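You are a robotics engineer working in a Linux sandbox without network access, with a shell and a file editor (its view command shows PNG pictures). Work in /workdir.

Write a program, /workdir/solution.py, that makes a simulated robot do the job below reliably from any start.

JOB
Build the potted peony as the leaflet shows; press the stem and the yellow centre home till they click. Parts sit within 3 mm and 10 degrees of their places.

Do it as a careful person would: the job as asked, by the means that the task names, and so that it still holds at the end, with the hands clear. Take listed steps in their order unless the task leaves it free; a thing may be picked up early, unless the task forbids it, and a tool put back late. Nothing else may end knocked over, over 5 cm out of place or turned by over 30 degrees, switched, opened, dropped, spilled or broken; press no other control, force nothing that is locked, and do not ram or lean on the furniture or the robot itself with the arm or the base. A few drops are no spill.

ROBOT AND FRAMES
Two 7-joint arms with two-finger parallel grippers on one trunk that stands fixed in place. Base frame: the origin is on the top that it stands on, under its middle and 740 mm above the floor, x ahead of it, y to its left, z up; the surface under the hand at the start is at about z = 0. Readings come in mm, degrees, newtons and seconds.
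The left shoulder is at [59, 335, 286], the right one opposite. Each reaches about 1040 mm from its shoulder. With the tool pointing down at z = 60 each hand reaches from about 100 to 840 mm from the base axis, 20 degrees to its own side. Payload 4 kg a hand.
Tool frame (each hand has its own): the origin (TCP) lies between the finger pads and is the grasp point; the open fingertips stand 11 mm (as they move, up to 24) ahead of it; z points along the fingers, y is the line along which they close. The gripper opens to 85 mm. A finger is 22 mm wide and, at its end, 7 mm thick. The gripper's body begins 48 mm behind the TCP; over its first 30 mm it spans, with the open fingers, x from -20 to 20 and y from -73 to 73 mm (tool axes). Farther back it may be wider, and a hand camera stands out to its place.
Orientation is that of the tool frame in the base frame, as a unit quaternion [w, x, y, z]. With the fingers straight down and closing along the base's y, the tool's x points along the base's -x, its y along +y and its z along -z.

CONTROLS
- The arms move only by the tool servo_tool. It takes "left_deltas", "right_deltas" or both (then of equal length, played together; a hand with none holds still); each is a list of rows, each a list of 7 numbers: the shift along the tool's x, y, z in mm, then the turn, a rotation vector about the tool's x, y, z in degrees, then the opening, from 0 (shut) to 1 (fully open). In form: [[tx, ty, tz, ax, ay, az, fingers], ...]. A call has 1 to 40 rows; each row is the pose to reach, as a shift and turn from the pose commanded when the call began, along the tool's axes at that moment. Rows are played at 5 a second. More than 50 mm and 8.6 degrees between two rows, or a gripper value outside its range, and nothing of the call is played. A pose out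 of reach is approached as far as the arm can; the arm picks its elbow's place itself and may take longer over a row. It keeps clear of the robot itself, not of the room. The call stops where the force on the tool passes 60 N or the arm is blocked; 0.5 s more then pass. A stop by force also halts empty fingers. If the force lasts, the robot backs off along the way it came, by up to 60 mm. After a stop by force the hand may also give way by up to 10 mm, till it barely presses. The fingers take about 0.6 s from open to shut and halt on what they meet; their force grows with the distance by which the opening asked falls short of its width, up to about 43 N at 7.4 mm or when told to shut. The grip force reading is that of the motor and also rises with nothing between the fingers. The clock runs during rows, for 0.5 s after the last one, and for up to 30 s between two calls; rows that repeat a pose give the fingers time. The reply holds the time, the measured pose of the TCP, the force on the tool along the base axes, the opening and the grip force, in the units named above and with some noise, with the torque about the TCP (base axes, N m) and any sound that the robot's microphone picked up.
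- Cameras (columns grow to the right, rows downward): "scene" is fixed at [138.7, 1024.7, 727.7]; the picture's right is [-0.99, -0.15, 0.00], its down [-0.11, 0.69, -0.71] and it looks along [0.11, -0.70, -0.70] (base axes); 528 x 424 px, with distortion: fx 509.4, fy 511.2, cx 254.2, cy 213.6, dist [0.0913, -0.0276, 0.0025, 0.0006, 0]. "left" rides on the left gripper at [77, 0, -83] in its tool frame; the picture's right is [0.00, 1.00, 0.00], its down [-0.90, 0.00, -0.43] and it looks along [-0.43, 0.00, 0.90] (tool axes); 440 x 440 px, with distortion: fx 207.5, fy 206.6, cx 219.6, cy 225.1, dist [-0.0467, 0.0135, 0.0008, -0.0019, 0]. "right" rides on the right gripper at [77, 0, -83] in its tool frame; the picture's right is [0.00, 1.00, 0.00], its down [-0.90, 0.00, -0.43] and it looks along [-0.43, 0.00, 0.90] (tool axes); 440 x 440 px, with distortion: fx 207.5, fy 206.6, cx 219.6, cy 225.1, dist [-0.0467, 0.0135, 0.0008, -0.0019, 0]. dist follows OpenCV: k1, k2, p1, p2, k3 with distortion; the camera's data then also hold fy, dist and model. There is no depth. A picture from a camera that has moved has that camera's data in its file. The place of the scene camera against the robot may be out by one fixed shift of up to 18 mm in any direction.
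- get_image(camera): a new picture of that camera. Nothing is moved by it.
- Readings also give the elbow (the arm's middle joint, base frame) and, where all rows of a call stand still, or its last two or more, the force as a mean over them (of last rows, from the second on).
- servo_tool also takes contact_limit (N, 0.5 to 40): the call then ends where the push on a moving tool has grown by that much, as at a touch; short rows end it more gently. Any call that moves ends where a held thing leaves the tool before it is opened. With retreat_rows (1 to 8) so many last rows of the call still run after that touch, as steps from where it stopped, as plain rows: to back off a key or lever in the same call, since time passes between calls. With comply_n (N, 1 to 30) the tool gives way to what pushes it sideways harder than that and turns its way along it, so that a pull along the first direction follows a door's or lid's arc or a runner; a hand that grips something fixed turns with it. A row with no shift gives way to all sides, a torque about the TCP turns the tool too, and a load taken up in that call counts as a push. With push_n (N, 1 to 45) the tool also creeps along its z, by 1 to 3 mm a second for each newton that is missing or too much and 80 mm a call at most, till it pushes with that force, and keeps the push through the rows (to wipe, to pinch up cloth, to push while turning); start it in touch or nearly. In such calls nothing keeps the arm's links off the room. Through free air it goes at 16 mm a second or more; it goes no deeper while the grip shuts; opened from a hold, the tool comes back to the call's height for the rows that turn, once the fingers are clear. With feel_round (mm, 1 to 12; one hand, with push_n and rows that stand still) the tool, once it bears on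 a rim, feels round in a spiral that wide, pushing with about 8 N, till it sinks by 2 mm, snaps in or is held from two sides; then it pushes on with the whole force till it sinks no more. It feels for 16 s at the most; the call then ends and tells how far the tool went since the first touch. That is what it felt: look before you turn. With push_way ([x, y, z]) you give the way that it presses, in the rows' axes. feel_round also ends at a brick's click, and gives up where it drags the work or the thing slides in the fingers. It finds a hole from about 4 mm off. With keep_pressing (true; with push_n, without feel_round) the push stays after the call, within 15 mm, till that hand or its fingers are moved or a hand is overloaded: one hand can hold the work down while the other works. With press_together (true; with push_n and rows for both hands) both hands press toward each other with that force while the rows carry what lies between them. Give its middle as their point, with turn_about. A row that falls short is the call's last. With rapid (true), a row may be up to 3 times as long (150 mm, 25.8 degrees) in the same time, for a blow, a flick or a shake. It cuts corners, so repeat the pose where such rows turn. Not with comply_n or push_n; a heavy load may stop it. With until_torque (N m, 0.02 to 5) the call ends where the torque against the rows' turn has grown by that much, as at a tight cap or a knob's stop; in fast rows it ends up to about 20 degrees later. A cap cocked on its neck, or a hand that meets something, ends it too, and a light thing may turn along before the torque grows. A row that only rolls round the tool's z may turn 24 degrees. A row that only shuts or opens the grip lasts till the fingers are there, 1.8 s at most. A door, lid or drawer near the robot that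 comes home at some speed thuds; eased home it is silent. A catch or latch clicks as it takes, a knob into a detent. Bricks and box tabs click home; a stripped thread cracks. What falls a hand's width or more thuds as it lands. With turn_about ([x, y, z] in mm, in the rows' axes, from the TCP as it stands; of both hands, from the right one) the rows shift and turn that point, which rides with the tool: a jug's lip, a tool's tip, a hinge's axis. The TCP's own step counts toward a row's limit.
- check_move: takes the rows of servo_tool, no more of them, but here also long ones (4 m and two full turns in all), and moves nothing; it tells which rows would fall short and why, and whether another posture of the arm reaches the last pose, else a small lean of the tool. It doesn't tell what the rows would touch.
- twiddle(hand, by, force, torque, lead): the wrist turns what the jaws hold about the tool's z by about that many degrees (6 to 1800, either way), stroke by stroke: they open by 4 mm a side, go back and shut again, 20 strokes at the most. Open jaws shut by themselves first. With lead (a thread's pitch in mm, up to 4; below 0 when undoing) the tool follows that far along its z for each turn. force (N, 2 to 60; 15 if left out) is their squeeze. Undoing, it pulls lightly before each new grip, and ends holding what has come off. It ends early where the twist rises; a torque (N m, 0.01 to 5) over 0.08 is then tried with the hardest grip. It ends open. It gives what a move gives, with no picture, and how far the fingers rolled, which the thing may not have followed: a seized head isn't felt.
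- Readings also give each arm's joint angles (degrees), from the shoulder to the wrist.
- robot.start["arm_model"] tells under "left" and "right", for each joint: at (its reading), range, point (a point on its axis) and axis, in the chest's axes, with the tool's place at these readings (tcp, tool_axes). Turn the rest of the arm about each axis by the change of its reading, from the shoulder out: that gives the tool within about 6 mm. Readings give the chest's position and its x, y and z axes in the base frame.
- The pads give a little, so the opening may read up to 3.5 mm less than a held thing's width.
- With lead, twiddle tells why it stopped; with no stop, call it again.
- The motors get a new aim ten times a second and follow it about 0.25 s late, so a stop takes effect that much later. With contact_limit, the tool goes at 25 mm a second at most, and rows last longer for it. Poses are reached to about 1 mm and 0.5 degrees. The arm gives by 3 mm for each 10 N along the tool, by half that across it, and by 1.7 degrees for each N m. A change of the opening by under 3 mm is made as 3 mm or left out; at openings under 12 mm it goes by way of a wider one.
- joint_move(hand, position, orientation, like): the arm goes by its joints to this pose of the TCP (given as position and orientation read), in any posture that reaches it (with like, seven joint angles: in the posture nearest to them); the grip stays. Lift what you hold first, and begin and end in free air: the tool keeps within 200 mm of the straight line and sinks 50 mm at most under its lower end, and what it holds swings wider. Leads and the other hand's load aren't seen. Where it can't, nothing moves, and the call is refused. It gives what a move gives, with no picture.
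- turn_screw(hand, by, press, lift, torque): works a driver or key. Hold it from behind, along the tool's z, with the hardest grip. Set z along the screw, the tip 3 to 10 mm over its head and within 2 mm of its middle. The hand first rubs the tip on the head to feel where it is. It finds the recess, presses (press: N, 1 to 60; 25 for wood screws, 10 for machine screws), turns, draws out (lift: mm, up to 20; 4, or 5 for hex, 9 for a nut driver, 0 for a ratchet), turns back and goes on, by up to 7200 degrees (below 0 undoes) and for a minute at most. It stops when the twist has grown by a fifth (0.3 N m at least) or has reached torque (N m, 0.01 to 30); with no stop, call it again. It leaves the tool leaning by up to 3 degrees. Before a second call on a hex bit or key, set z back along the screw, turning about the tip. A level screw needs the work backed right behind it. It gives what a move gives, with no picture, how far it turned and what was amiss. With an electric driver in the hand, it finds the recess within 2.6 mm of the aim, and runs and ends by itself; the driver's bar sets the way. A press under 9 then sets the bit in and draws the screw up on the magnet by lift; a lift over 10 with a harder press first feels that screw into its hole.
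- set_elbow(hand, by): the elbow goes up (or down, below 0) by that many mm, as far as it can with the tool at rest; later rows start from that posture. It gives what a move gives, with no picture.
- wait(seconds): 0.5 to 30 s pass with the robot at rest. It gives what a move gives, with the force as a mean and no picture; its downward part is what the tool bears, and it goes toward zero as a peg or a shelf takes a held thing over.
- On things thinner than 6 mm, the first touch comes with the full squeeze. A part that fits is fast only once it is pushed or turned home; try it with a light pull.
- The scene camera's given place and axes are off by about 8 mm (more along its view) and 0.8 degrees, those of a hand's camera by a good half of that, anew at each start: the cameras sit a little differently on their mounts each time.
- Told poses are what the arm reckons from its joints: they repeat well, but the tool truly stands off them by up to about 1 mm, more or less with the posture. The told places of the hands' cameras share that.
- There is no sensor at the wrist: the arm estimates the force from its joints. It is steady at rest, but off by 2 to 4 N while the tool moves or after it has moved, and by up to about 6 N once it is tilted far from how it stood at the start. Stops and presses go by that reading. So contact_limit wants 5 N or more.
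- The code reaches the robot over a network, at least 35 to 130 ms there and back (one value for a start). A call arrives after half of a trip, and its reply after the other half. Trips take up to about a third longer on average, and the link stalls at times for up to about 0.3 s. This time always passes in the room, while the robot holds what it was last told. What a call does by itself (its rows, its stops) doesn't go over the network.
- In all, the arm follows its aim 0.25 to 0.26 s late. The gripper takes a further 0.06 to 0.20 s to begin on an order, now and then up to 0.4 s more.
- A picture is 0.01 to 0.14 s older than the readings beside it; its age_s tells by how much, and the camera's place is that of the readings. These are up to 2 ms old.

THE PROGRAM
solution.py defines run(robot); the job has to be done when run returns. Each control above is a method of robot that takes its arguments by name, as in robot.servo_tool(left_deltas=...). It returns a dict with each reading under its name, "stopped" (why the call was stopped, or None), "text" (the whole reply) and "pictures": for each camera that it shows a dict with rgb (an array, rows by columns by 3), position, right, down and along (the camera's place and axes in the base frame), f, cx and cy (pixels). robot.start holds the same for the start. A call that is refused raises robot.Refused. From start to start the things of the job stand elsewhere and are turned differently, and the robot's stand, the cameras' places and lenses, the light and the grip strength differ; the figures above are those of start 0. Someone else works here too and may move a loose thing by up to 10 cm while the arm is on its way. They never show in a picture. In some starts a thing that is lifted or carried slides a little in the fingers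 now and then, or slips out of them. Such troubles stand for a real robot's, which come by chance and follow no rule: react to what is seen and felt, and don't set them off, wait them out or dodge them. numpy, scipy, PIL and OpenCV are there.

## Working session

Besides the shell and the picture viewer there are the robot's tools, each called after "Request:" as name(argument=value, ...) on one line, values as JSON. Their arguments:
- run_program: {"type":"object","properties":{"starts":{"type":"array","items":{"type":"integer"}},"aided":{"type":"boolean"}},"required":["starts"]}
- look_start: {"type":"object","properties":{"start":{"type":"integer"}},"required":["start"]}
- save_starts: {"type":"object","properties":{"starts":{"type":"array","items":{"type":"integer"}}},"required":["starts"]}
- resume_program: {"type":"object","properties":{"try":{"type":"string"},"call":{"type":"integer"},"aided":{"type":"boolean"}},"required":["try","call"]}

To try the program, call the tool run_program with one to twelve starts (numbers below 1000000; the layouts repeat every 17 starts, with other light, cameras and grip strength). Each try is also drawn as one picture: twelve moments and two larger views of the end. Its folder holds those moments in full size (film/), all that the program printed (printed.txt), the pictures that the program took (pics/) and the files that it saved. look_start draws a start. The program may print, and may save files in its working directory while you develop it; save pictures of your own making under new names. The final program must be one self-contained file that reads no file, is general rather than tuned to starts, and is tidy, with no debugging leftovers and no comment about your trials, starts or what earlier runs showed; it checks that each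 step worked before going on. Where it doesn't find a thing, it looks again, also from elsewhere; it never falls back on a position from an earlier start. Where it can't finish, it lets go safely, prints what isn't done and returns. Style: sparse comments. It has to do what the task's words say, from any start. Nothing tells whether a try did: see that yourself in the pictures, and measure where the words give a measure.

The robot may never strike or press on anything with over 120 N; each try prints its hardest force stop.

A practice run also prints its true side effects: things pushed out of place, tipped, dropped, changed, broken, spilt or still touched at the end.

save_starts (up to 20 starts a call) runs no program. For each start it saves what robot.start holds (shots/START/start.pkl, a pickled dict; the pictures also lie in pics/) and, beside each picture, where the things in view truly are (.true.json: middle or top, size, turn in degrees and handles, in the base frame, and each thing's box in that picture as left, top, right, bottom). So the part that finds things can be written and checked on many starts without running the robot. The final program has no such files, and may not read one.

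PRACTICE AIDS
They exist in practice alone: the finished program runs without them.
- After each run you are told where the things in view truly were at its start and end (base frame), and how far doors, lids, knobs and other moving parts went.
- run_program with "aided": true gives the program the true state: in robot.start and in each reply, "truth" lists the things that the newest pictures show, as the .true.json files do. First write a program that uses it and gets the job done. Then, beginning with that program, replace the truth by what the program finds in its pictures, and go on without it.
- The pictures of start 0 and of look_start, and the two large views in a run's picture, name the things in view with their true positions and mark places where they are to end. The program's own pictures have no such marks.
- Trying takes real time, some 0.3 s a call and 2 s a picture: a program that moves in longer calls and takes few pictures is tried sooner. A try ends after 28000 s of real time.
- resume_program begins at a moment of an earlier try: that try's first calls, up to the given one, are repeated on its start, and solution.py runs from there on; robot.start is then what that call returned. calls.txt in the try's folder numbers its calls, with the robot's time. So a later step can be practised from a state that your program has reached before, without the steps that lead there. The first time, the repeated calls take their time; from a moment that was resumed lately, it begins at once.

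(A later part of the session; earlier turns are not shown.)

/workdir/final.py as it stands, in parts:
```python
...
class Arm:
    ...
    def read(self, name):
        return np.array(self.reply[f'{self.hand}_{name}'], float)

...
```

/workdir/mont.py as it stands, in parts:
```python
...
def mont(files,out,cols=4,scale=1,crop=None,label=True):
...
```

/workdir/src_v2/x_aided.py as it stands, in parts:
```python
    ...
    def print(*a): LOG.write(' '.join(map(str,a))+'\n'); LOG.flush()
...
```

View /workdir/runs/033_start104/film.png

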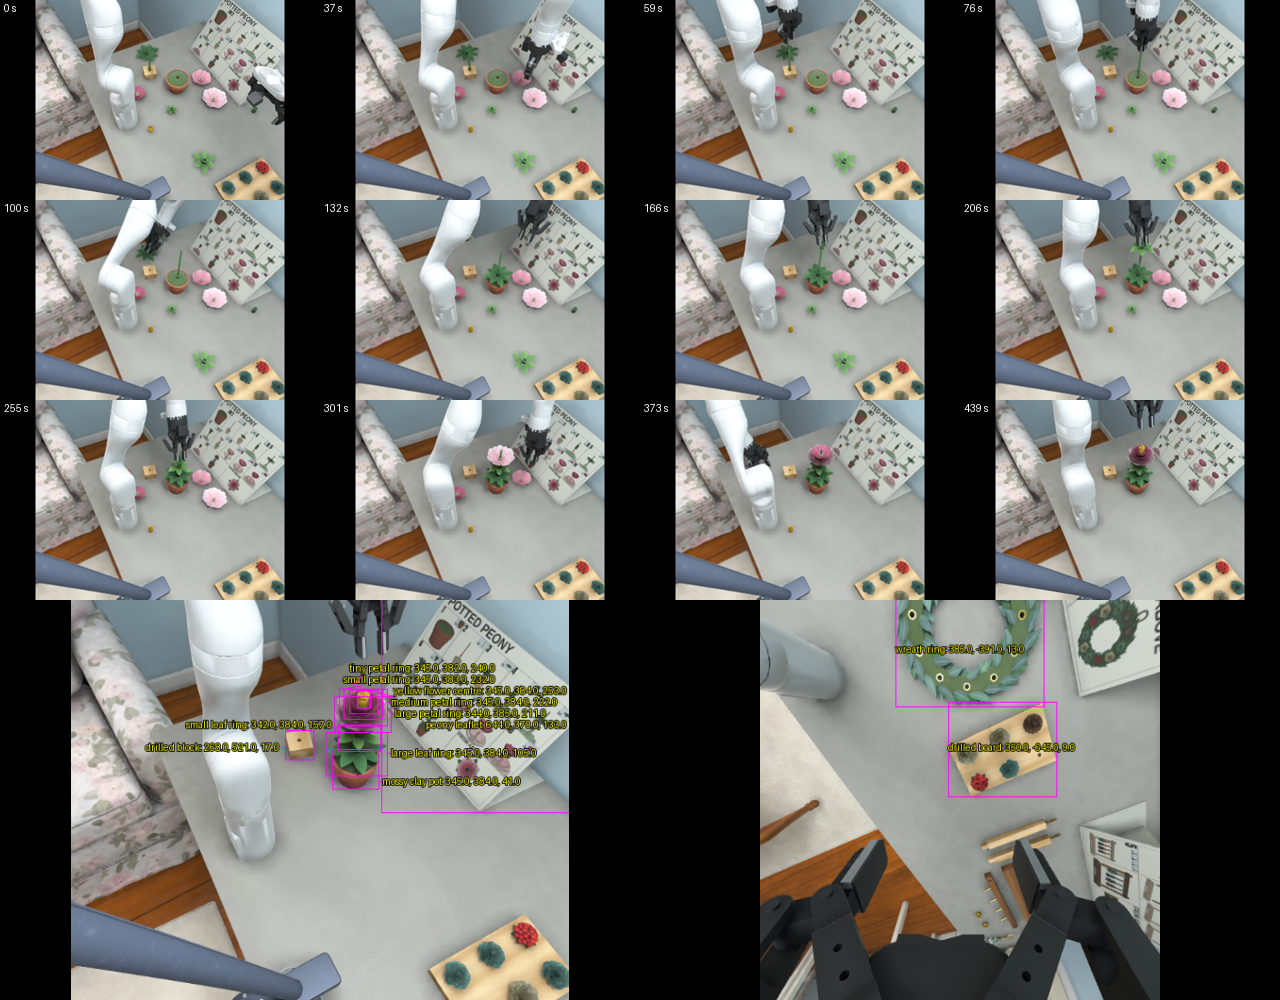

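Request:
run_program(starts=[106,107,108,109,110,111])

```text
start 106: the program ran to its end; ended at 520 s after 408 calls; force stops 0; side effects: none; picture: runs/034_start106/film.png
truly, at the start (base frame, mm): mossy clay pot middle [340.0, 199.0, 41.0], turned -91.0 degrees; large leaf ring middle [441.0, 616.0, 11.0], turned -173.0 degrees; green stem sleeve middle [193.0, 484.0, 15.0], turned -36.0 degrees; small leaf ring middle [183.0, 56.0, 11.0], turned 73.0 degrees; green calyx middle [294.0, 493.0, 15.0], turned 81.0 degrees; large petal ring middle [526.0, 66.0, 13.0], turned 77.0 degrees; medium petal ring middle [280.0, 372.0, 14.0], turned 51.0 degrees; small petal ring middle [280.0, 612.0, 14.0], turned -50.0 degrees; tiny petal ring middle [162.0, 602.0, 12.0], turned 25.0 degrees; flower stem middle [498.0, 398.0, 104.0], turned -83.0 degrees; yellow flower centre middle [399.0, 403.0, 13.0], turned 3.0 degrees; teal succulent middle [350.0, -97.0, 25.0], turned -16.0 degrees; red berry cluster middle [428.0, -97.0, 26.0], turned 58.0 degrees; teal succulent middle [272.0, -97.0, 25.0], turned -90.0 degrees; drilled board middle [350.0, -135.0, 9.0], turned -90.0 degrees; cream rose middle [350.0, -173.0, 26.0], turned 21.0 degrees
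truly, at the end (base frame, mm): mossy clay pot middle [342.0, 199.0, 41.0], turned -91.0 degrees; large leaf ring middle [342.0, 199.0, 105.0], turned -167.0 degrees; small leaf ring middle [341.0, 202.0, 157.0], turned 116.0 degrees; green calyx middle [342.0, 199.0, 183.0], turned 29.0 degrees; large petal ring middle [344.0, 199.0, 211.0], turned 18.0 degrees; medium petal ring middle [343.0, 199.0, 222.0], turned 13.0 degrees; small petal ring middle [343.0, 199.0, 232.0], turned -137.0 degrees; tiny petal ring middle [343.0, 198.0, 240.0], turned -60.0 degrees; yellow flower centre middle [342.0, 199.0, 253.0], turned -66.0 degrees; drilled board middle [350.0, -645.0, 9.0], turned -90.0 degrees; wreath ring middle [385.0, -391.0, 13.0], turned -90.0 degrees; drilled block middle [497.0, 398.0, 17.0], turned -83.0 degrees
Again: stopped in row 9 (left hand): the held thing left the tool; the commanded pose is now the measured one
Again: the medium petal ring has moved or does not stand upright
Again: the medium petal ring is not where it was
The peony is built.

start 107: the program ran to its end; ended at 513 s after 409 calls; force stops 0; side effects: none; picture: runs/034_start107/film.png
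truly, at the start (base frame, mm): mossy clay pot middle [427.0, 192.0, 41.0], turned -177.0 degrees; large leaf ring middle [425.0, 470.0, 11.0], turned -89.0 degrees; green stem sleeve middle [420.0, -114.0, 15.0], turned 75.0 degrees; small leaf ring middle [292.0, -30.0, 11.0], turned -48.0 degrees; green calyx middle [284.0, 350.0, 15.0], turned -98.0 degrees; large petal ring middle [448.0, 44.0, 13.0], turned -112.0 degrees; medium petal ring middle [215.0, 125.0, 14.0], turned 51.0 degrees; small petal ring middle [231.0, 480.0, 14.0], turned 173.0 degrees; tiny petal ring middle [287.0, 237.0, 12.0], turned 176.0 degrees; flower stem middle [406.0, 307.0, 104.0], turned -77.0 degrees; yellow flower centre middle [482.0, 326.0, 13.0], turned 112.0 degrees; drilled block middle [406.0, 307.0, 17.0], turned -77.0 degrees; teal succulent middle [350.0, -197.0, 25.0], turned -16.0 degrees; red berry cluster middle [428.0, -197.0, 26.0], turned 58.0 degrees; teal succulent middle [272.0, -197.0, 25.0], turned -90.0 degrees; peony leaflet middle [641.0, 260.0, 133.0], turned -88.0 degrees
truly, at the end (base frame, mm): mossy clay pot middle [428.0, 192.0, 41.0], turned -177.0 degrees; large leaf ring middle [428.0, 191.0, 105.0], turned -84.0 degrees; green stem sleeve middle [428.0, 192.0, 131.0], turned 78.0 degrees; small leaf ring middle [432.0, 191.0, 157.0], turned -3.0 degrees; green calyx middle [428.0, 192.0, 183.0], turned 56.0 degrees; large petal ring middle [430.0, 190.0, 211.0], turned -23.0 degrees; medium petal ring middle [428.0, 192.0, 222.0], turned 119.0 degrees; small petal ring middle [428.0, 192.0, 232.0], turned 116.0 degrees; tiny petal ring middle [428.0, 192.0, 240.0], turned -22.0 degrees; yellow flower centre middle [428.0, 192.0, 253.0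], turned 75.0 degrees; peony leaflet middle [641.0, 260.0, 133.0], turned -88.0 degrees; drilled block middle [406.0, 306.0, 17.0], turned -77.0 degrees; wreath ring middle [385.0, -491.0, 13.0], turned -90.0 degrees; drilled board middle [350.0, -745.0, 9.0], turned -90.0 degrees
Again: stopped in row 3 (left hand): the held thing left the tool; the commanded pose is now the measured one
The peony is built.

start 108: the program ran to its end; ended at 414 s after 331 calls; force stops 0; side effects: none; picture: runs/034_start108/film.png
truly, at the start (base frame, mm): mossy clay pot middle [444.0, 305.0, 41.0], turned -33.0 degrees; large leaf ring middle [383.0, 641.0, 11.0], turned -175.0 degrees; green stem sleeve middle [212.0, 461.0, 15.0], turned 49.0 degrees; small leaf ring middle [183.0, 15.0, 11.0], turned -16.0 degrees; green calyx middle [202.0, 392.0, 15.0], turned -88.0 degrees; large petal ring middle [451.0, 63.0, 13.0], turned -174.0 degrees; medium petal ring middle [272.0, 247.0, 14.0], turned 45.0 degrees; small petal ring middle [171.0, 559.0, 14.0], turned 153.0 degrees; tiny petal ring middle [286.0, 432.0, 12.0], turned -174.0 degrees; flower stem middle [418.0, 508.0, 104.0], turned -89.0 degrees; yellow flower centre middle [126.0, 657.0, 13.0], turned -119.0 degrees; teal succulent middle [350.0, -97.0, 25.0], turned -16.0 degrees; red berry cluster middle [428.0, -97.0, 26.0], turned 58.0 degrees; teal succulent middle [272.0, -97.0, 25.0], turned -90.0 degrees; cream rose middle [350.0, -173.0, 26.0], turned 21.0 degrees; drilled board middle [350.0, -135.0, 9.0], turned -90.0 degrees
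truly, at the end (base frame, mm): mossy clay pot middle [444.0, 306.0, 41.0], turned -33.0 degrees; large leaf ring middle [445.0, 306.0, 105.0], turned -103.0 degrees; green stem sleeve middle [444.0, 306.0, 131.0], turned 46.0 degrees; small leaf ring middle [447.0, 310.0, 157.0], turned 59.0 degrees; green calyx middle [444.0, 306.0, 183.0], turned -84.0 degrees; large petal ring middle [444.0, 305.0, 211.0], turned -95.0 degrees; medium petal ring middle [444.0, 306.0, 222.0], turned 151.0 degrees; small petal ring middle [445.0, 306.0, 232.0], turned 89.0 degrees; tiny petal ring middle [444.0, 306.0, 240.0], turned 167.0 degrees; yellow flower centre middle [444.0, 306.0, 253.0], turned 166.0 degrees; peony leaflet middle [646.0, 349.0, 133.0], turned -89.0 degrees; drilled board middle [350.0, -645.0, 9.0], turned -90.0 degrees; drilled block middle [418.0, 508.0, 17.0], turned -89.0 degrees; wreath ring middle [385.0, -391.0, 13.0], turned -90.0 degrees
The peony is built.

start 109: the program ran to its end; ended at 515 s after 384 calls; force stops 0; side effects: none; picture: runs/034_start109/film.png
truly, at the start (base frame, mm): mossy clay pot middle [451.0, 118.0, 41.0], turned -128.0 degrees; large leaf ring middle [431.0, 386.0, 11.0], turned -98.0 degrees; green stem sleeve middle [481.0, 12.0, 15.0], turned 64.0 degrees; small leaf ring middle [118.0, -202.0, 11.0], turned -75.0 degrees; green calyx middle [307.0, 453.0, 15.0], turned -179.0 degrees; large petal ring middle [434.0, -89.0, 13.0], turned 177.0 degrees; medium petal ring middle [295.0, -47.0, 14.0], turned -6.0 degrees; small petal ring middle [125.0, 89.0, 14.0], turned -176.0 degrees; tiny petal ring middle [240.0, 119.0, 12.0], turned -77.0 degrees; flower stem middle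 [261.0, 273.0, 104.0], turned -126.0 degrees; yellow flower centre middle [52.0, 171.0, 13.0], turned -83.0 degrees; drilled block middle [261.0, 273.0, 17.0], turned -126.0 degrees; peony leaflet middle [648.0, 124.0, 133.0], turned -90.0 degrees
truly, at the end (base frame, mm): mossy clay pot middle [451.0, 118.0, 41.0], turned -128.0 degrees; large leaf ring middle [451.0, 117.0, 105.0], turned -80.0 degrees; small leaf ring middle [455.0, 117.0, 157.0], turned -12.0 degrees; large petal ring middle [452.0, 116.0, 211.0], turned -44.0 degrees; medium petal ring middle [451.0, 117.0, 222.0], turned 39.0 degrees; small petal ring middle [451.0, 117.0, 232.0], turned -110.0 degrees; tiny petal ring middle [451.0, 117.0, 240.0], turned -81.0 degrees; yellow flower centre middle [451.0, 118.0, 253.0], turned 17.0 degrees; peony leaflet middle [648.0, 124.0, 133.0], turned -90.0 degrees; pine cone middle [272.0, -423.0, 30.0], turned -53.0 degrees; wreath ring middle [385.0, -641.0, 13.0], turned -90.0 degrees; cream rose middle [350.0, -423.0, 26.0], turned 21.0 degrees; teal succulent middle [428.0, -423.0, 25.0], turned 95.0 degrees; teal succulent middle [272.0, -347.0, 25.0], turned -90.0 degrees; drilled block middle [262.0, 273.0, 17.0], turned -126.0 degrees; drilled board middle [350.0, -385.0, 9.0], turned -90.0 degrees
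Again: the stem sleeve is not where it was
The peony is built.

start 110: the program ran to its end; ended at 464 s after 361 calls; force stops 0; side effects: none; picture: runs/034_start110/film.png
truly, at the start (base frame, mm): mossy clay pot middle [377.0, 377.0, 41.0], turned -105.0 degrees; large leaf ring middle [380.0, 650.0, 11.0], turned 80.0 degrees; green stem sleeve middle [239.0, 424.0, 15.0], turned 80.0 degrees; small leaf ring middle [150.0, 123.0, 11.0], turned -161.0 degrees; green calyx middle [263.0, 480.0, 15.0], turned -170.0 degrees; large petal ring middle [445.0, 126.0, 13.0], turned 0.0 degrees; medium petal ring middle [283.0, 237.0, 14.0], turned -2.0 degrees; small petal ring middle [154.0, 659.0, 14.0], turned -73.0 degrees; tiny petal ring middle [397.0, 239.0, 12.0], turned 100.0 degrees; flower stem middle [383.0, 504.0, 104.0], turned -104.0 degrees; yellow flower centre middle [478.0, 257.0, 13.0], turned 102.0 degrees; teal succulent middle [350.0, -97.0, 25.0], turned -16.0 degrees; red berry cluster middle [428.0, -97.0, 26.0], turned 58.0 degrees; teal succulent middle [272.0, -97.0, 25.0], turned -90.0 degrees; drilled board middle [350.0, -135.0, 9.0], turned -90.0 degrees; cream rose middle [350.0, -173.0, 26.0], turned 21.0 degrees
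truly, at the end (base frame, mm): mossy clay pot middle [377.0, 377.0, 41.0], turned -105.0 degrees; large leaf ring middle [377.0, 377.0, 105.0], turned 178.0 degrees; green stem sleeve middle [376.0, 377.0, 131.0], turned 84.0 degrees; small leaf ring middle [378.0, 373.0, 157.0], turned -79.0 degrees; green calyx middle [377.0, 378.0, 183.0], turned 170.0 degrees; large petal ring middle [376.0, 379.0, 211.0], turned 145.0 degrees; medium petal ring middle [377.0, 377.0, 222.0], turned 108.0 degrees; small petal ring middle [377.0, 377.0, 232.0], turned -128.0 degrees; tiny petal ring middle [377.0, 376.0, 240.0], turned -71.0 degrees; yellow flower centre middle [377.0, 377.0, 253.0], turned -63.0 degrees; drilled block middle [383.0, 504.0, 17.0], turned -104.0 degrees; peony leaflet middle [628.0, 336.0, 133.0], turned -90.0 degrees; drilled board middle [350.0, -645.0, 9.0], turned -90.0 degrees; wreath ring middle [385.0, -391.0, 13.0], turned -90.0 degrees
The peony is built.

start 111: the program ran to its end; ended at 447 s after 355 calls; force stops 0; side effects: none; picture: runs/034_start111/film.png
truly, at the start (base frame, mm): mossy clay pot middle [397.0, 246.0, 41.0], turned 46.0 degrees; large leaf ring middle [440.0, 536.0, 11.0], turned -169.0 degrees; green stem sleeve middle [391.0, -7.0, 15.0], turned -95.0 degrees; small leaf ring middle [230.0, -65.0, 11.0], turned 110.0 degrees; green calyx middle [229.0, 481.0, 15.0], turned -37.0 degrees; large petal ring middle [463.0, 81.0, 13.0], turned -84.0 degrees; medium petal ring middle [168.0, 90.0, 14.0], turned -127.0 degrees; small petal ring middle [114.0, 508.0, 14.0], turned -112.0 degrees; tiny petal ring middle [257.0, 315.0, 12.0], turned -74.0 degrees; flower stem middle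 [358.0, 397.0, 104.0], turned -99.0 degrees; yellow flower centre middle [257.0, 203.0, 13.0], turned 39.0 degrees; drilled block middle [358.0, 397.0, 17.0], turned -99.0 degrees; teal succulent middle [350.0, -197.0, 25.0], turned -16.0 degrees; red berry cluster middle [428.0, -197.0, 26.0], turned 58.0 degrees; teal succulent middle [272.0, -197.0, 25.0], turned -90.0 degrees; peony leaflet middle [644.0, 270.0, 133.0], turned -90.0 degrees
truly, at the end (base frame, mm): mossy clay pot middle [397.0, 246.0, 41.0], turned 46.0 degrees; large leaf ring middle [398.0, 246.0, 105.0], turned -57.0 degrees; green stem sleeve middle [398.0, 246.0, 131.0], turned 9.0 degrees; small leaf ring middle [394.0, 247.0, 157.0], turned 169.0 degrees; green calyx middle [398.0, 246.0, 183.0], turned -85.0 degrees; large petal ring middle [398.0, 247.0, 211.0], turned 54.0 degrees; medium petal ring middle [397.0, 246.0, 222.0], turned -65.0 degrees; small petal ring middle [397.0, 246.0, 232.0], turned -102.0 degrees; tiny petal ring middle [397.0, 245.0, 240.0], turned -90.0 degrees; yellow flower centre middle [397.0, 246.0, 253.0], turned -173.0 degrees; peony leaflet middle [644.0, 270.0, 133.0], turned -90.0 degrees; drilled block middle [358.0, 397.0, 17.0], turned -99.0 degrees; wreath ring middle [385.0, -491.0, 13.0], turned -90.0 degrees; drilled board middle [350.0, -745.0, 9.0], turned -90.0 degrees
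The peony is built.
```

Request:
run_program(starts=[112,113,114,115,116,137,139,156])

```text
start 112: the program ran to its end; ended at 493 s after 389 calls; force stops 0; side effects: none; picture: runs/035_start112/film.png
truly, at the start (base frame, mm): mossy clay pot middle [316.0, 320.0, 41.0], turned 83.0 degrees; large leaf ring middle [431.0, 636.0, 11.0], turned -103.0 degrees; green stem sleeve middle [183.0, 561.0, 15.0], turned 145.0 degrees; small leaf ring middle [191.0, 182.0, 11.0], turned -74.0 degrees; green calyx middle [264.0, 585.0, 15.0], turned -7.0 degrees; large petal ring middle [474.0, 57.0, 13.0], turned -91.0 degrees; medium petal ring middle [472.0, 287.0, 14.0], turned 69.0 degrees; small petal ring middle [173.0, 677.0, 14.0], turned 88.0 degrees; tiny petal ring middle [297.0, 442.0, 12.0], turned -164.0 degrees; flower stem middle [388.0, 494.0, 104.0], turned -76.0 degrees; yellow flower centre middle [209.0, 311.0, 13.0], turned -23.0 degrees; drilled block middle [388.0, 494.0, 17.0], turned -76.0 degrees; teal succulent middle [350.0, -97.0, 25.0], turned -16.0 degrees; red berry cluster middle [428.0, -97.0, 26.0], turned 58.0 degrees; teal succulent middle [272.0, -97.0, 25.0], turned -90.0 degrees; peony leaflet middle [644.0, 370.0, 133.0], turned -90.0 degrees
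truly, at the end (base frame, mm): mossy clay pot middle [316.0, 320.0, 41.0], turned 83.0 degrees; large leaf ring middle [316.0, 321.0, 105.0], turned 41.0 degrees; green stem sleeve middle [316.0, 320.0, 131.0], turned 80.0 degrees; small leaf ring middle [320.0, 321.0, 157.0], turned 2.0 degrees; green calyx middle [316.0, 320.0, 183.0], turned -53.0 degrees; large petal ring middle [317.0, 319.0, 211.0], turned -19.0 degrees; medium petal ring middle [316.0, 320.0, 222.0], turned -132.0 degrees; small petal ring middle [316.0, 320.0, 232.0], turned 71.0 degrees; tiny petal ring middle [315.0, 319.0, 240.0], turned -162.0 degrees; yellow flower centre middle [316.0, 320.0, 253.0], turned 166.0 degrees; drilled board middle [350.0, -645.0, 9.0], turned -90.0 degrees; drilled block middle [388.0, 494.0, 17.0], turned -76.0 degrees; peony leaflet middle [644.0, 370.0, 133.0], turned -90.0 degrees; wreath ring middle [385.0, -391.0, 13.0], turned -90.0 degrees
Again: stopped in row 4 (left hand): the held thing left the tool; the commanded pose is now the measured one
The peony is built.

start 113: the program ran to its end; ended at 473 s after 359 calls; force stops 0; side effects: none; picture: runs/035_start113/film.png
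truly, at the start (base frame, mm): mossy clay pot middle [381.0, 360.0, 41.0], turned -160.0 degrees; large leaf ring middle [377.0, 645.0, 11.0], turned 159.0 degrees; green stem sleeve middle [133.0, 256.0, 15.0], turned 7.0 degrees; small leaf ring middle [265.0, 30.0, 11.0], turned 99.0 degrees; green calyx middle [187.0, 538.0, 15.0], turned 106.0 degrees; large petal ring middle [476.0, 35.0, 13.0], turned 178.0 degrees; medium petal ring middle [401.0, 177.0, 14.0], turned -3.0 degrees; small petal ring middle [79.0, 619.0, 14.0], turned -139.0 degrees; tiny petal ring middle [248.0, 290.0, 12.0], turned 172.0 degrees; flower stem middle [301.0, 502.0, 104.0], turned -85.0 degrees; yellow flower centre middle [509.0, 251.0, 13.0], turned 13.0 degrees; teal succulent middle [350.0, -97.0, 25.0], turned -16.0 degrees; red berry cluster middle [428.0, -97.0, 26.0], turned 58.0 degrees; teal succulent middle [272.0, -97.0, 25.0], turned -90.0 degrees; drilled board middle [350.0, -135.0, 9.0], turned -90.0 degrees; cream rose middle [350.0, -173.0, 26.0], turned 21.0 degrees
truly, at the end (base frame, mm): mossy clay pot middle [381.0, 360.0, 41.0], turned -160.0 degrees; large leaf ring middle [382.0, 360.0, 105.0], turned -122.0 degrees; green stem sleeve middle [382.0, 360.0, 131.0], turned 97.0 degrees; small leaf ring middle [378.0, 361.0, 157.0], turned 161.0 degrees; green calyx middle [382.0, 359.0, 183.0], turned 56.0 degrees; large petal ring middle [381.0, 358.0, 211.0], turned -100.0 degrees; medium petal ring middle [382.0, 359.0, 222.0], turned 106.0 degrees; small petal ring middle [382.0, 360.0, 232.0], turned 144.0 degrees; tiny petal ring middle [382.0, 359.0, 240.0], turned -25.0 degrees; yellow flower centre middle [381.0, 360.0, 253.0], turned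 -122.0 degrees; drilled board middle [350.0, -645.0, 9.0], turned -90.0 degrees; peony leaflet middle [639.0, 343.0, 133.0], turned -90.0 degrees; drilled block middle [300.0, 502.0, 17.0], turned -85.0 degrees; wreath ring middle [385.0, -391.0, 13.0], turned -90.0 degrees
The peony is built.

start 114: the program ran to its end; ended at 421 s after 333 calls; force stops 0; side effects: none; picture: runs/035_start114/film.png
truly, at the start (base frame, mm): mossy clay pot middle [345.0, 251.0, 41.0], turned 180.0 degrees; large leaf ring middle [401.0, 505.0, 11.0], turned -112.0 degrees; green stem sleeve middle [347.0, 148.0, 15.0], turned -140.0 degrees; small leaf ring middle [266.0, -72.0, 11.0], turned -8.0 degrees; green calyx middle [294.0, 352.0, 15.0], turned -101.0 degrees; large petal ring middle [450.0, 15.0, 13.0], turned 172.0 degrees; medium petal ring middle [222.0, 105.0, 14.0], turned 92.0 degrees; small petal ring middle [169.0, 459.0, 14.0], turned -34.0 degrees; tiny petal ring middle [214.0, 235.0, 12.0], turned 14.0 degrees; flower stem middle [478.0, 327.0, 104.0], turned -118.0 degrees; yellow flower centre middle [464.0, 172.0, 13.0], turned -157.0 degrees; teal succulent middle [350.0, -197.0, 25.0], turned -16.0 degrees; red berry cluster middle [428.0, -197.0, 26.0], turned 58.0 degrees; drilled block middle [478.0, 327.0, 17.0], turned -118.0 degrees; teal succulent middle [272.0, -197.0, 25.0], turned -90.0 degrees; drilled board middle [350.0, -235.0, 9.0], turned -90.0 degrees
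truly, at the end (base frame, mm): mossy clay pot middle [345.0, 251.0, 41.0], turned 180.0 degrees; large leaf ring middle [345.0, 252.0, 105.0], turned -92.0 degrees; small leaf ring middle [347.0, 253.0, 157.0], turned 39.0 degrees; large petal ring middle [344.0, 250.0, 211.0], turned -116.0 degrees; medium petal ring middle [345.0, 251.0, 222.0], turned 149.0 degrees; small petal ring middle [345.0, 251.0, 232.0], turned -87.0 degrees; tiny petal ring middle [344.0, 251.0, 240.0], turned 174.0 degrees; yellow flower centre middle [345.0, 251.0, 253.0], turned -14.0 degrees; drilled block middle [478.0, 327.0, 17.0], turned -118.0 degrees; wreath ring middle [385.0, -491.0, 13.0], turned -90.0 degrees; drilled board middle [350.0, -745.0, 9.0], turned -90.0 degrees; peony leaflet middle [638.0, 289.0, 133.0], turned -90.0 degrees
The peony is built.

start 115: the program ran to its end; ended at 463 s after 360 calls; force stops 0; side effects: none; picture: runs/035_start115/film.png
truly, at the start (base frame, mm): mossy clay pot middle [360.0, 351.0, 41.0], turned 106.0 degrees; large leaf ring middle [434.0, 638.0, 11.0], turned -78.0 degrees; green stem sleeve middle [217.0, 341.0, 15.0], turned -101.0 degrees; small leaf ring middle [117.0, 97.0, 11.0], turned 78.0 degrees; green calyx middle [471.0, 389.0, 15.0], turned 2.0 degrees; large petal ring middle [496.0, 53.0, 13.0], turned -127.0 degrees; medium petal ring middle [318.0, 201.0, 14.0], turned 156.0 degrees; small petal ring middle [153.0, 544.0, 14.0], turned -167.0 degrees; tiny petal ring middle [498.0, 296.0, 12.0], turned -92.0 degrees; flower stem middle [379.0, 491.0, 104.0], turned -106.0 degrees; yellow flower centre middle [278.0, 474.0, 13.0], turned -90.0 degrees; drilled block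 middle [379.0, 491.0, 17.0], turned -106.0 degrees; peony leaflet middle [645.0, 398.0, 133.0], turned -91.0 degrees; teal succulent middle [350.0, -97.0, 25.0], turned -16.0 degrees; red berry cluster middle [428.0, -97.0, 26.0], turned 58.0 degrees; teal succulent middle [272.0, -97.0, 25.0], turned -90.0 degrees
truly, at the end (base frame, mm): mossy clay pot middle [359.0, 350.0, 41.0], turned 106.0 degrees; large leaf ring middle [360.0, 349.0, 105.0], turned 53.0 degrees; green stem sleeve middle [360.0, 349.0, 131.0], turned 50.0 degrees; small leaf ring middle [356.0, 350.0, 157.0], turned 168.0 degrees; green calyx middle [359.0, 350.0, 183.0], turned 9.0 degrees; large petal ring middle [360.0, 351.0, 211.0], turned 86.0 degrees; medium petal ring middle [359.0, 349.0, 222.0], turned -100.0 degrees; small petal ring middle [359.0, 349.0, 232.0], turned 139.0 degrees; tiny petal ring middle [359.0, 350.0, 240.0], turned 92.0 degrees; yellow flower centre middle [359.0, 350.0, 253.0], turned -136.0 degrees; drilled board middle [350.0, -645.0, 9.0], turned -90.0 degrees; drilled block middle [378.0, 491.0, 17.0], turned -106.0 degrees; peony leaflet middle [645.0, 398.0, 133.0], turned -91.0 degrees; wreath ring middle [385.0, -391.0, 13.0], turned -90.0 degrees
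The peony is built.

start 116: the program ran to its end; ended at 428 s after 341 calls; force stops 0; side effects: none; picture: runs/035_start116/film.png
truly, at the start (base frame, mm): mossy clay pot middle [263.0, 217.0, 41.0], turned -75.0 degrees; large leaf ring middle [371.0, 498.0, 11.0], turned -17.0 degrees; green stem sleeve middle [196.0, 317.0, 15.0], turned 72.0 degrees; small leaf ring middle [417.0, 56.0, 11.0], turned 90.0 degrees; green calyx middle [64.0, 169.0, 15.0], turned -93.0 degrees; large petal ring middle [235.0, -69.0, 13.0], turned -156.0 degrees; medium petal ring middle [155.0, 74.0, 14.0], turned 87.0 degrees; small petal ring middle [143.0, 468.0, 14.0], turned -62.0 degrees; tiny petal ring middle [228.0, 566.0, 12.0], turned -7.0 degrees; flower stem middle [405.0, 322.0, 104.0], turned -92.0 degrees; yellow flower centre middle [125.0, 252.0, 13.0], turned -27.0 degrees; peony leaflet middle [594.0, 220.0, 133.0], turned -90.0 degrees; red berry cluster middle [378.0, -247.0, 26.0], turned 58.0 degrees; drilled block middle [405.0, 322.0, 17.0], turned -92.0 degrees; teal succulent middle [300.0, -247.0, 25.0], turned -16.0 degrees; teal succulent middle [222.0, -247.0, 25.0], turned -90.0 degrees
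truly, at the end (base frame, mm): mossy clay pot middle [263.0, 217.0, 41.0], turned -75.0 degrees; large leaf ring middle [263.0, 217.0, 105.0], turned 75.0 degrees; green stem sleeve middle [263.0, 217.0, 131.0], turned 48.0 degrees; small leaf ring middle [261.0, 215.0, 157.0], turned -141.0 degrees; green calyx middle [263.0, 217.0, 183.0], turned -23.0 degrees; large petal ring middle [262.0, 215.0, 211.0], turned -115.0 degrees; medium petal ring middle [263.0, 216.0, 222.0], turned 137.0 degrees; small petal ring middle [263.0, 217.0, 232.0], turned -48.0 degrees; tiny petal ring middle [262.0, 217.0, 240.0], turned 105.0 degrees; yellow flower centre middle [263.0, 217.0, 253.0], turned 118.0 degrees; wreath ring middle [335.0, -541.0, 13.0], turned -90.0 degrees; drilled block middle [404.0, 322.0, 17.0], turned -92.0 degrees; drilled board middle [300.0, -795.0, 9.0], turned -90.0 degrees; peony leaflet middle [594.0, 220.0, 133.0], turned -90.0 degrees; pine cone middle [222.0, -323.0, 30.0], turned -53.0 degrees; cream rose middle [300.0, -323.0, 26.0], turned 21.0 degrees
The peony is built.

start 137: the program ran to its end; ended at 421 s after 338 calls; force stops 0; side effects: none; picture: runs/035_start137/film.png
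truly, at the start (base frame, mm): mossy clay pot middle [342.0, 220.0, 41.0], turned -91.0 degrees; large leaf ring middle [486.0, 529.0, 11.0], turned 82.0 degrees; green stem sleeve middle [460.0, 226.0, 15.0], turned 14.0 degrees; small leaf ring middle [227.0, -122.0, 11.0], turned -103.0 degrees; green calyx middle [434.0, 394.0, 15.0], turned -175.0 degrees; large petal ring middle [395.0, -60.0, 13.0], turned 109.0 degrees; medium petal ring middle [223.0, 22.0, 14.0], turned 160.0 degrees; small petal ring middle [323.0, 466.0, 14.0], turned -84.0 degrees; tiny petal ring middle [95.0, 180.0, 12.0], turned 117.0 degrees; flower stem middle [309.0, 369.0, 104.0], turned -81.0 degrees; yellow flower centre middle [435.0, 295.0, 13.0], turned -74.0 degrees; peony leaflet middle [594.0, 220.0, 133.0], turned -90.0 degrees; drilled block middle [309.0, 369.0, 17.0], turned -81.0 degrees; red berry cluster middle [378.0, -247.0, 26.0], turned 58.0 degrees; teal succulent middle [300.0, -247.0, 25.0], turned -16.0 degrees
truly, at the end (base frame, mm): mossy clay pot middle [342.0, 221.0, 41.0], turned -91.0 degrees; large leaf ring middle [343.0, 220.0, 105.0], turned -144.0 degrees; green stem sleeve middle [343.0, 220.0, 131.0], turned -22.0 degrees; small leaf ring middle [344.0, 217.0, 157.0], turned -64.0 degrees; green calyx middle [342.0, 221.0, 183.0], turned 122.0 degrees; large petal ring middle [341.0, 222.0, 211.0], turned 169.0 degrees; medium petal ring middle [343.0, 220.0, 222.0], turned -156.0 degrees; small petal ring middle [343.0, 220.0, 232.0], turned -67.0 degrees; tiny petal ring middle [341.0, 220.0, 240.0], turned -162.0 degrees; yellow flower centre middle [342.0, 221.0, 253.0], turned -122.0 degrees; wreath ring middle [335.0, -541.0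, 13.0], turned -90.0 degrees; peony leaflet middle [594.0, 220.0, 133.0], turned -90.0 degrees; drilled block middle [309.0, 369.0, 17.0], turned -81.0 degrees; drilled board middle [300.0, -795.0, 9.0], turned -90.0 degrees; pine cone middle [222.0, -323.0, 30.0], turned -53.0 degrees; cream rose middle [300.0, -323.0, 26.0], turned 21.0 degrees
The peony is built.

start 139: the program ran to its end; ended at 536 s after 408 calls; force stops 0; side effects: none; picture: runs/035_start139/film.png
truly, at the start (base frame, mm): mossy clay pot middle [330.0, 380.0, 41.0], turned -92.0 degrees; large leaf ring middle [421.0, 630.0, 11.0], turned -89.0 degrees; green stem sleeve middle [479.0, 343.0, 15.0], turned 44.0 degrees; small leaf ring middle [158.0, 90.0, 11.0], turned 114.0 degrees; green calyx middle [299.0, 621.0, 15.0], turned -33.0 degrees; large petal ring middle [504.0, 48.0, 13.0], turned -11.0 degrees; medium petal ring middle [377.0, 214.0, 14.0], turned 59.0 degrees; small petal ring middle [210.0, 463.0, 14.0], turned 102.0 degrees; tiny petal ring middle [209.0, 346.0, 12.0], turned 59.0 degrees; flower stem middle [382.0, 491.0, 104.0], turned -112.0 degrees; yellow flower centre middle [119.0, 272.0, 13.0], turned -15.0 degrees; peony leaflet middle [632.0, 409.0, 133.0], turned -90.0 degrees; drilled block middle [382.0, 491.0, 17.0], turned -112.0 degrees; teal succulent middle [350.0, -97.0, 25.0], turned -16.0 degrees; red berry cluster middle [428.0, -97.0, 26.0], turned 58.0 degrees; teal succulent middle [272.0, -97.0, 25.0], turned -90.0 degrees
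truly, at the end (base frame, mm): mossy clay pot middle [330.0, 380.0, 41.0], turned -92.0 degrees; large leaf ring middle [330.0, 379.0, 105.0], turned -142.0 degrees; green stem sleeve middle [330.0, 379.0, 131.0], turned -128.0 degrees; small leaf ring middle [326.0, 378.0, 157.0], turned -159.0 degrees; large petal ring middle [328.0, 378.0, 211.0], turned -135.0 degrees; medium petal ring middle [330.0, 380.0, 222.0], turned 114.0 degrees; small petal ring middle [330.0, 380.0, 232.0], turned 79.0 degrees; tiny petal ring middle [329.0, 379.0, 240.0], turned -121.0 degrees; yellow flower centre middle [330.0, 380.0, 253.0], turned 104.0 degrees; drilled block middle [382.0, 491.0, 17.0], turned -112.0 degrees; drilled board middle [350.0, -645.0, 9.0], turned -90.0 degrees; peony leaflet middle [632.0, 409.0, 133.0], turned -90.0 degrees; wreath ring middle [385.0, -391.0, 13.0], turned -90.0 degrees
Again: the large leaf ring is not between the fingers
Again: the large leaf ring is not where it was
Again: the stem sleeve is not where it was
The peony is built.

start 156: the program ran to its end; ended at 483 s after 378 calls; force stops 0; side effects: none; picture: runs/035_start156/film.png
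truly, at the start (base frame, mm): mossy clay pot middle [330.0, 380.0, 41.0], turned -92.0 degrees; large leaf ring middle [421.0, 630.0, 11.0], turned -89.0 degrees; green stem sleeve middle [479.0, 343.0, 15.0], turned 44.0 degrees; small leaf ring middle [158.0, 90.0, 11.0], turned 114.0 degrees; green calyx middle [299.0, 621.0, 15.0], turned -33.0 degrees; large petal ring middle [504.0, 48.0, 13.0], turned -11.0 degrees; medium petal ring middle [377.0, 214.0, 14.0], turned 59.0 degrees; small petal ring middle [210.0, 463.0, 14.0], turned 102.0 degrees; tiny petal ring middle [209.0, 346.0, 12.0], turned 59.0 degrees; flower stem middle [382.0, 491.0, 104.0], turned -112.0 degrees; yellow flower centre middle [119.0, 272.0, 13.0], turned -15.0 degrees; drilled block middle [382.0, 491.0, 17.0], turned -112.0 degrees; teal succulent middle [350.0, -97.0, 25.0], turned -16.0 degrees; red berry cluster middle [428.0, -97.0, 26.0], turned 58.0 degrees; teal succulent middle [272.0, -97.0, 25.0], turned -90.0 degrees; drilled board middle [350.0, -135.0, 9.0], turned -90.0 degrees
truly, at the end (base frame, mm): mossy clay pot middle [330.0, 380.0, 41.0], turned -92.0 degrees; large leaf ring middle [330.0, 380.0, 105.0], turned 53.0 degrees; green stem sleeve middle [330.0, 380.0, 131.0], turned -138.0 degrees; small leaf ring middle [327.0, 378.0, 157.0], turned -159.0 degrees; green calyx middle [330.0, 379.0, 183.0], turned -75.0 degrees; large petal ring middle [328.0, 378.0, 211.0], turned -134.0 degrees; medium petal ring middle [330.0, 379.0, 222.0], turned 113.0 degrees; small petal ring middle [330.0, 380.0, 232.0], turned 79.0 degrees; tiny petal ring middle [330.0, 379.0, 240.0], turned -119.0 degrees; yellow flower centre middle [330.0, 380.0, 253.0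], turned 102.0 degrees; drilled block middle [382.0, 491.0, 17.0], turned -112.0 degrees; drilled board middle [350.0, -645.0, 9.0], turned -90.0 degrees; peony leaflet middle [632.0, 409.0, 133.0], turned -90.0 degrees; wreath ring middle [385.0, -391.0, 13.0], turned -90.0 degrees
Again: the calyx has moved or does not stand upright
Again: the calyx is not where it was
The peony is built.
```

```bash
cd /workdir; ls runs/034_start106; head -5 runs/034_start106/calls.txt | cut -c1-250; grep -il snap runs/034_start106/* 2>/dev/null; grep -n -i "snap\|left the tool\|thud" runs/034_start106/calls.txt | cut -c1-250
```

```text
calls.txt
film
film.png
pics
printed.txt
solution.py
1 1.1 s servo_tool
2 3.8 s servo_tool
3 6.9 s servo_tool
4 7.7 s servo_tool
5 9.8 s servo_tool
runs/034_start106/solution.py
```

```bash
cd /workdir; ls runs/033_start105/pics | head -80 | tr '\n' ' '; echo; cat mont.py; ls runs/033_start105/film; sed -n 1,3p runs/033_start105/printed.txt
```

```text
000_left.json 000_left.png 000_right.json 000_right.png 000_scene.json 000_scene.png 007_left.json 007_left.png 010_left.json 010_left.png 012_left.json 012_left.png 014_left.json 014_left.png 017_left.json 017_left.png 019_left.json 019_left.png 023_left.json 023_left.png 025_left.json 025_left.png 029_left.json 029_left.png 031_left.json 031_left.png 035_left.json 035_left.png 037_left.json 037_left.png 042_left.json 042_left.png 045_left.json 045_left.png 056_left.json 056_left.png 059_left.json 059_left.png 082_left.json 082_left.png 084_left.json 084_left.png 092_left.json 092_left.png 099_left.json 099_left.png 101_left.json 101_left.png 104_left.json 104_left.png 120_left.json 120_left.png 127_left.json 127_left.png 129_left.json 129_left.png 131_left.json 131_left.png 134_left.json 134_left.png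 136_left.json 136_left.png 138_left.json 138_left.png 142_left.json 142_left.png 145_left.json 145_left.png 149_left.json 149_left.png 155_left.json 155_left.png 158_left.json 158_left.png 161_left.json 161_left.png 167_left.json 167_left.png 171_left.json 171_left.png 
import cv2,numpy as np,sys
def mont(files,out,cols=4,scale=1,crop=None,label=True):
    ims=[]
    for f in files:
        im=cv2.imread(f) if isinstance(f,str) else f
        if crop: im=im[crop[1]:crop[3],crop[0]:crop[2]]
        im=cv2.resize(im,None,fx=scale,fy=scale,interpolation=cv2.INTER_CUBIC)
        if label and isinstance(f,str): cv2.putText(im,f.split('/')[-1][:-4],(3,14),0,0.45,(0,255,255),1)
        ims.append(im)
    H=max(i.shape[0] for i in ims);W=max(i.shape[1] for i in ims)
    ims=[cv2.copyMakeBorder(i,0,H-i.shape[0],0,W-i.shape[1],0) for i in ims]
    while len(ims)%cols: ims.append(ims[0]*0)
    cv2.imwrite(out,np.vstack([np.hstack(ims[r:r+cols]) for r in range(0,len(ims),cols)]))
00_0s.png
01_34s.png
02_66s.png
03_89s.png
04_114s.png
05_146s.png
06_194s.png
07_244s.png
08_303s.png
09_374s.png
10_487s.png
11_594s.png
Again: the stem sleeve is not where it was
The peony is built.
```

View /workdir/runs/033_start105/film.png

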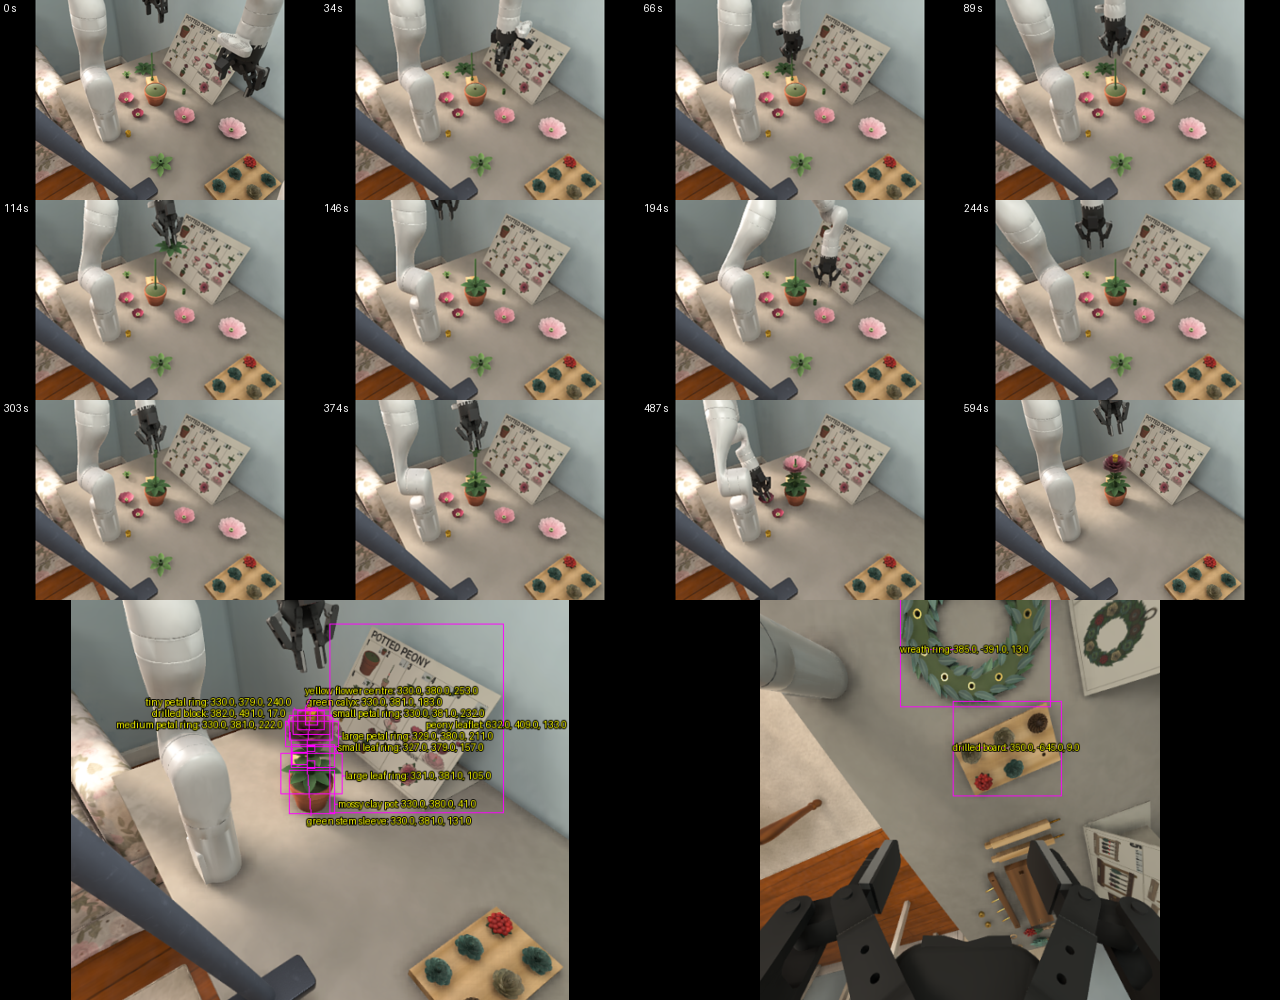

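```bash
cd /workdir; python3 - <<'EOF'
import glob
from mont import mont
import cv2
for run,idx in (('035_start139',range(2,10)),):
    fs=sorted(glob.glob(f'runs/{run}/film/*.png'))
    print(cv2.imread(fs[0]).shape,[f.split('/')[-1] for f in fs])
    mont([fs[i] for i in idx],'v/f139.png',cols=4,scale=.75)
for run in ('034_start106','034_start107','035_start112'):
    L=open(f'runs/{run}/calls.txt').read().split('\n')
    print(run,[l for l in L if 'joint_move' in l or len(l.split())>4][:12])
EOF
cmp solution.py final.py && cmp solution.py runs/035_start156/solution.py && echo same; grep -n "open(\|pickle\|truth\|import" solution.py
```

```text
(400, 640, 3) ['00_0s.png', '01_36s.png', '02_58s.png', '03_86s.png', '04_109s.png', '05_137s.png', '06_177s.png', '07_222s.png', '08_278s.png', '09_364s.png', '10_451s.png', '11_536s.png']
034_start106 ['37 61.6 s joint_move', '129 179.0 s joint_move', '159 215.2 s joint_move', '190 258.0 s joint_move', '207 282.2 s joint_move', '244 332.5 s joint_move', '275 370.6 s joint_move']
034_start107 ['36 60.1 s joint_move', '225 304.1 s joint_move', '317 408.8 s joint_move', '348 448.0 s joint_move', '381 486.9 s joint_move']
035_start112 ['35 61.6 s joint_move', '102 145.0 s joint_move', '134 185.4 s joint_move', '165 222.6 s joint_move', '194 257.6 s joint_move', '258 338.2 s joint_move']
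same
2:from typing import NamedTuple
4:import cv2
5:import numpy as np
6:from scipy import ndimage
7:from scipy.optimize import least_squares, minimize
8:from scipy.spatial import cKDTree
9:from scipy.spatial.transform import Rotation
```

View /workdir/v/f139.png

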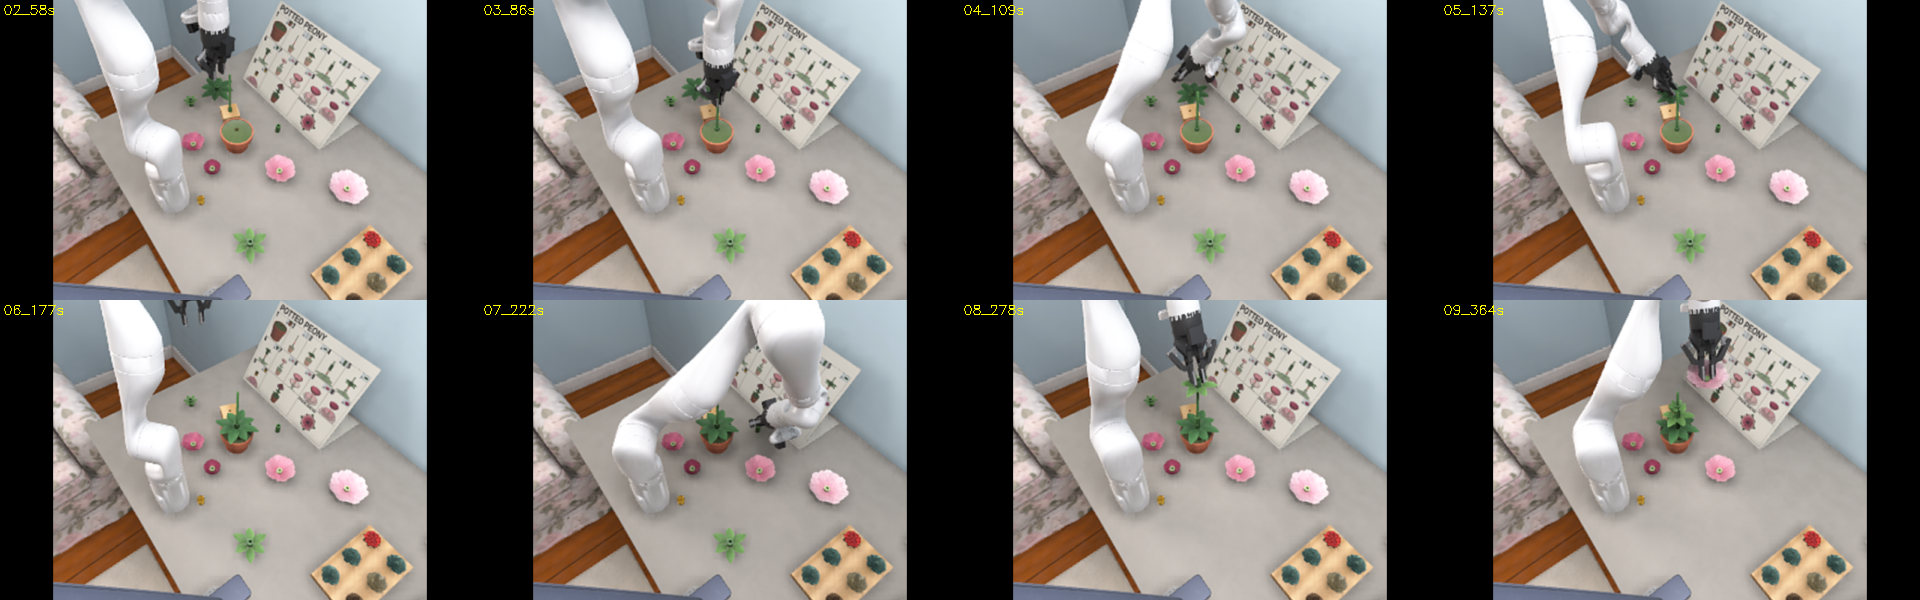

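```bash
cd /workdir; python3 - <<'EOF'
import glob
from mont import mont
fs=[]
for run in ('034_start106','034_start107','035_start112'):
    f=sorted(glob.glob(f'runs/{run}/film/*.png')); fs+= [f[i] for i in (4,5,6,7,8,11)]
mont(fs,'v/slips.png',cols=6,scale=.62,crop=(70,0,570,400))
EOF
```

```text
(no output)
```

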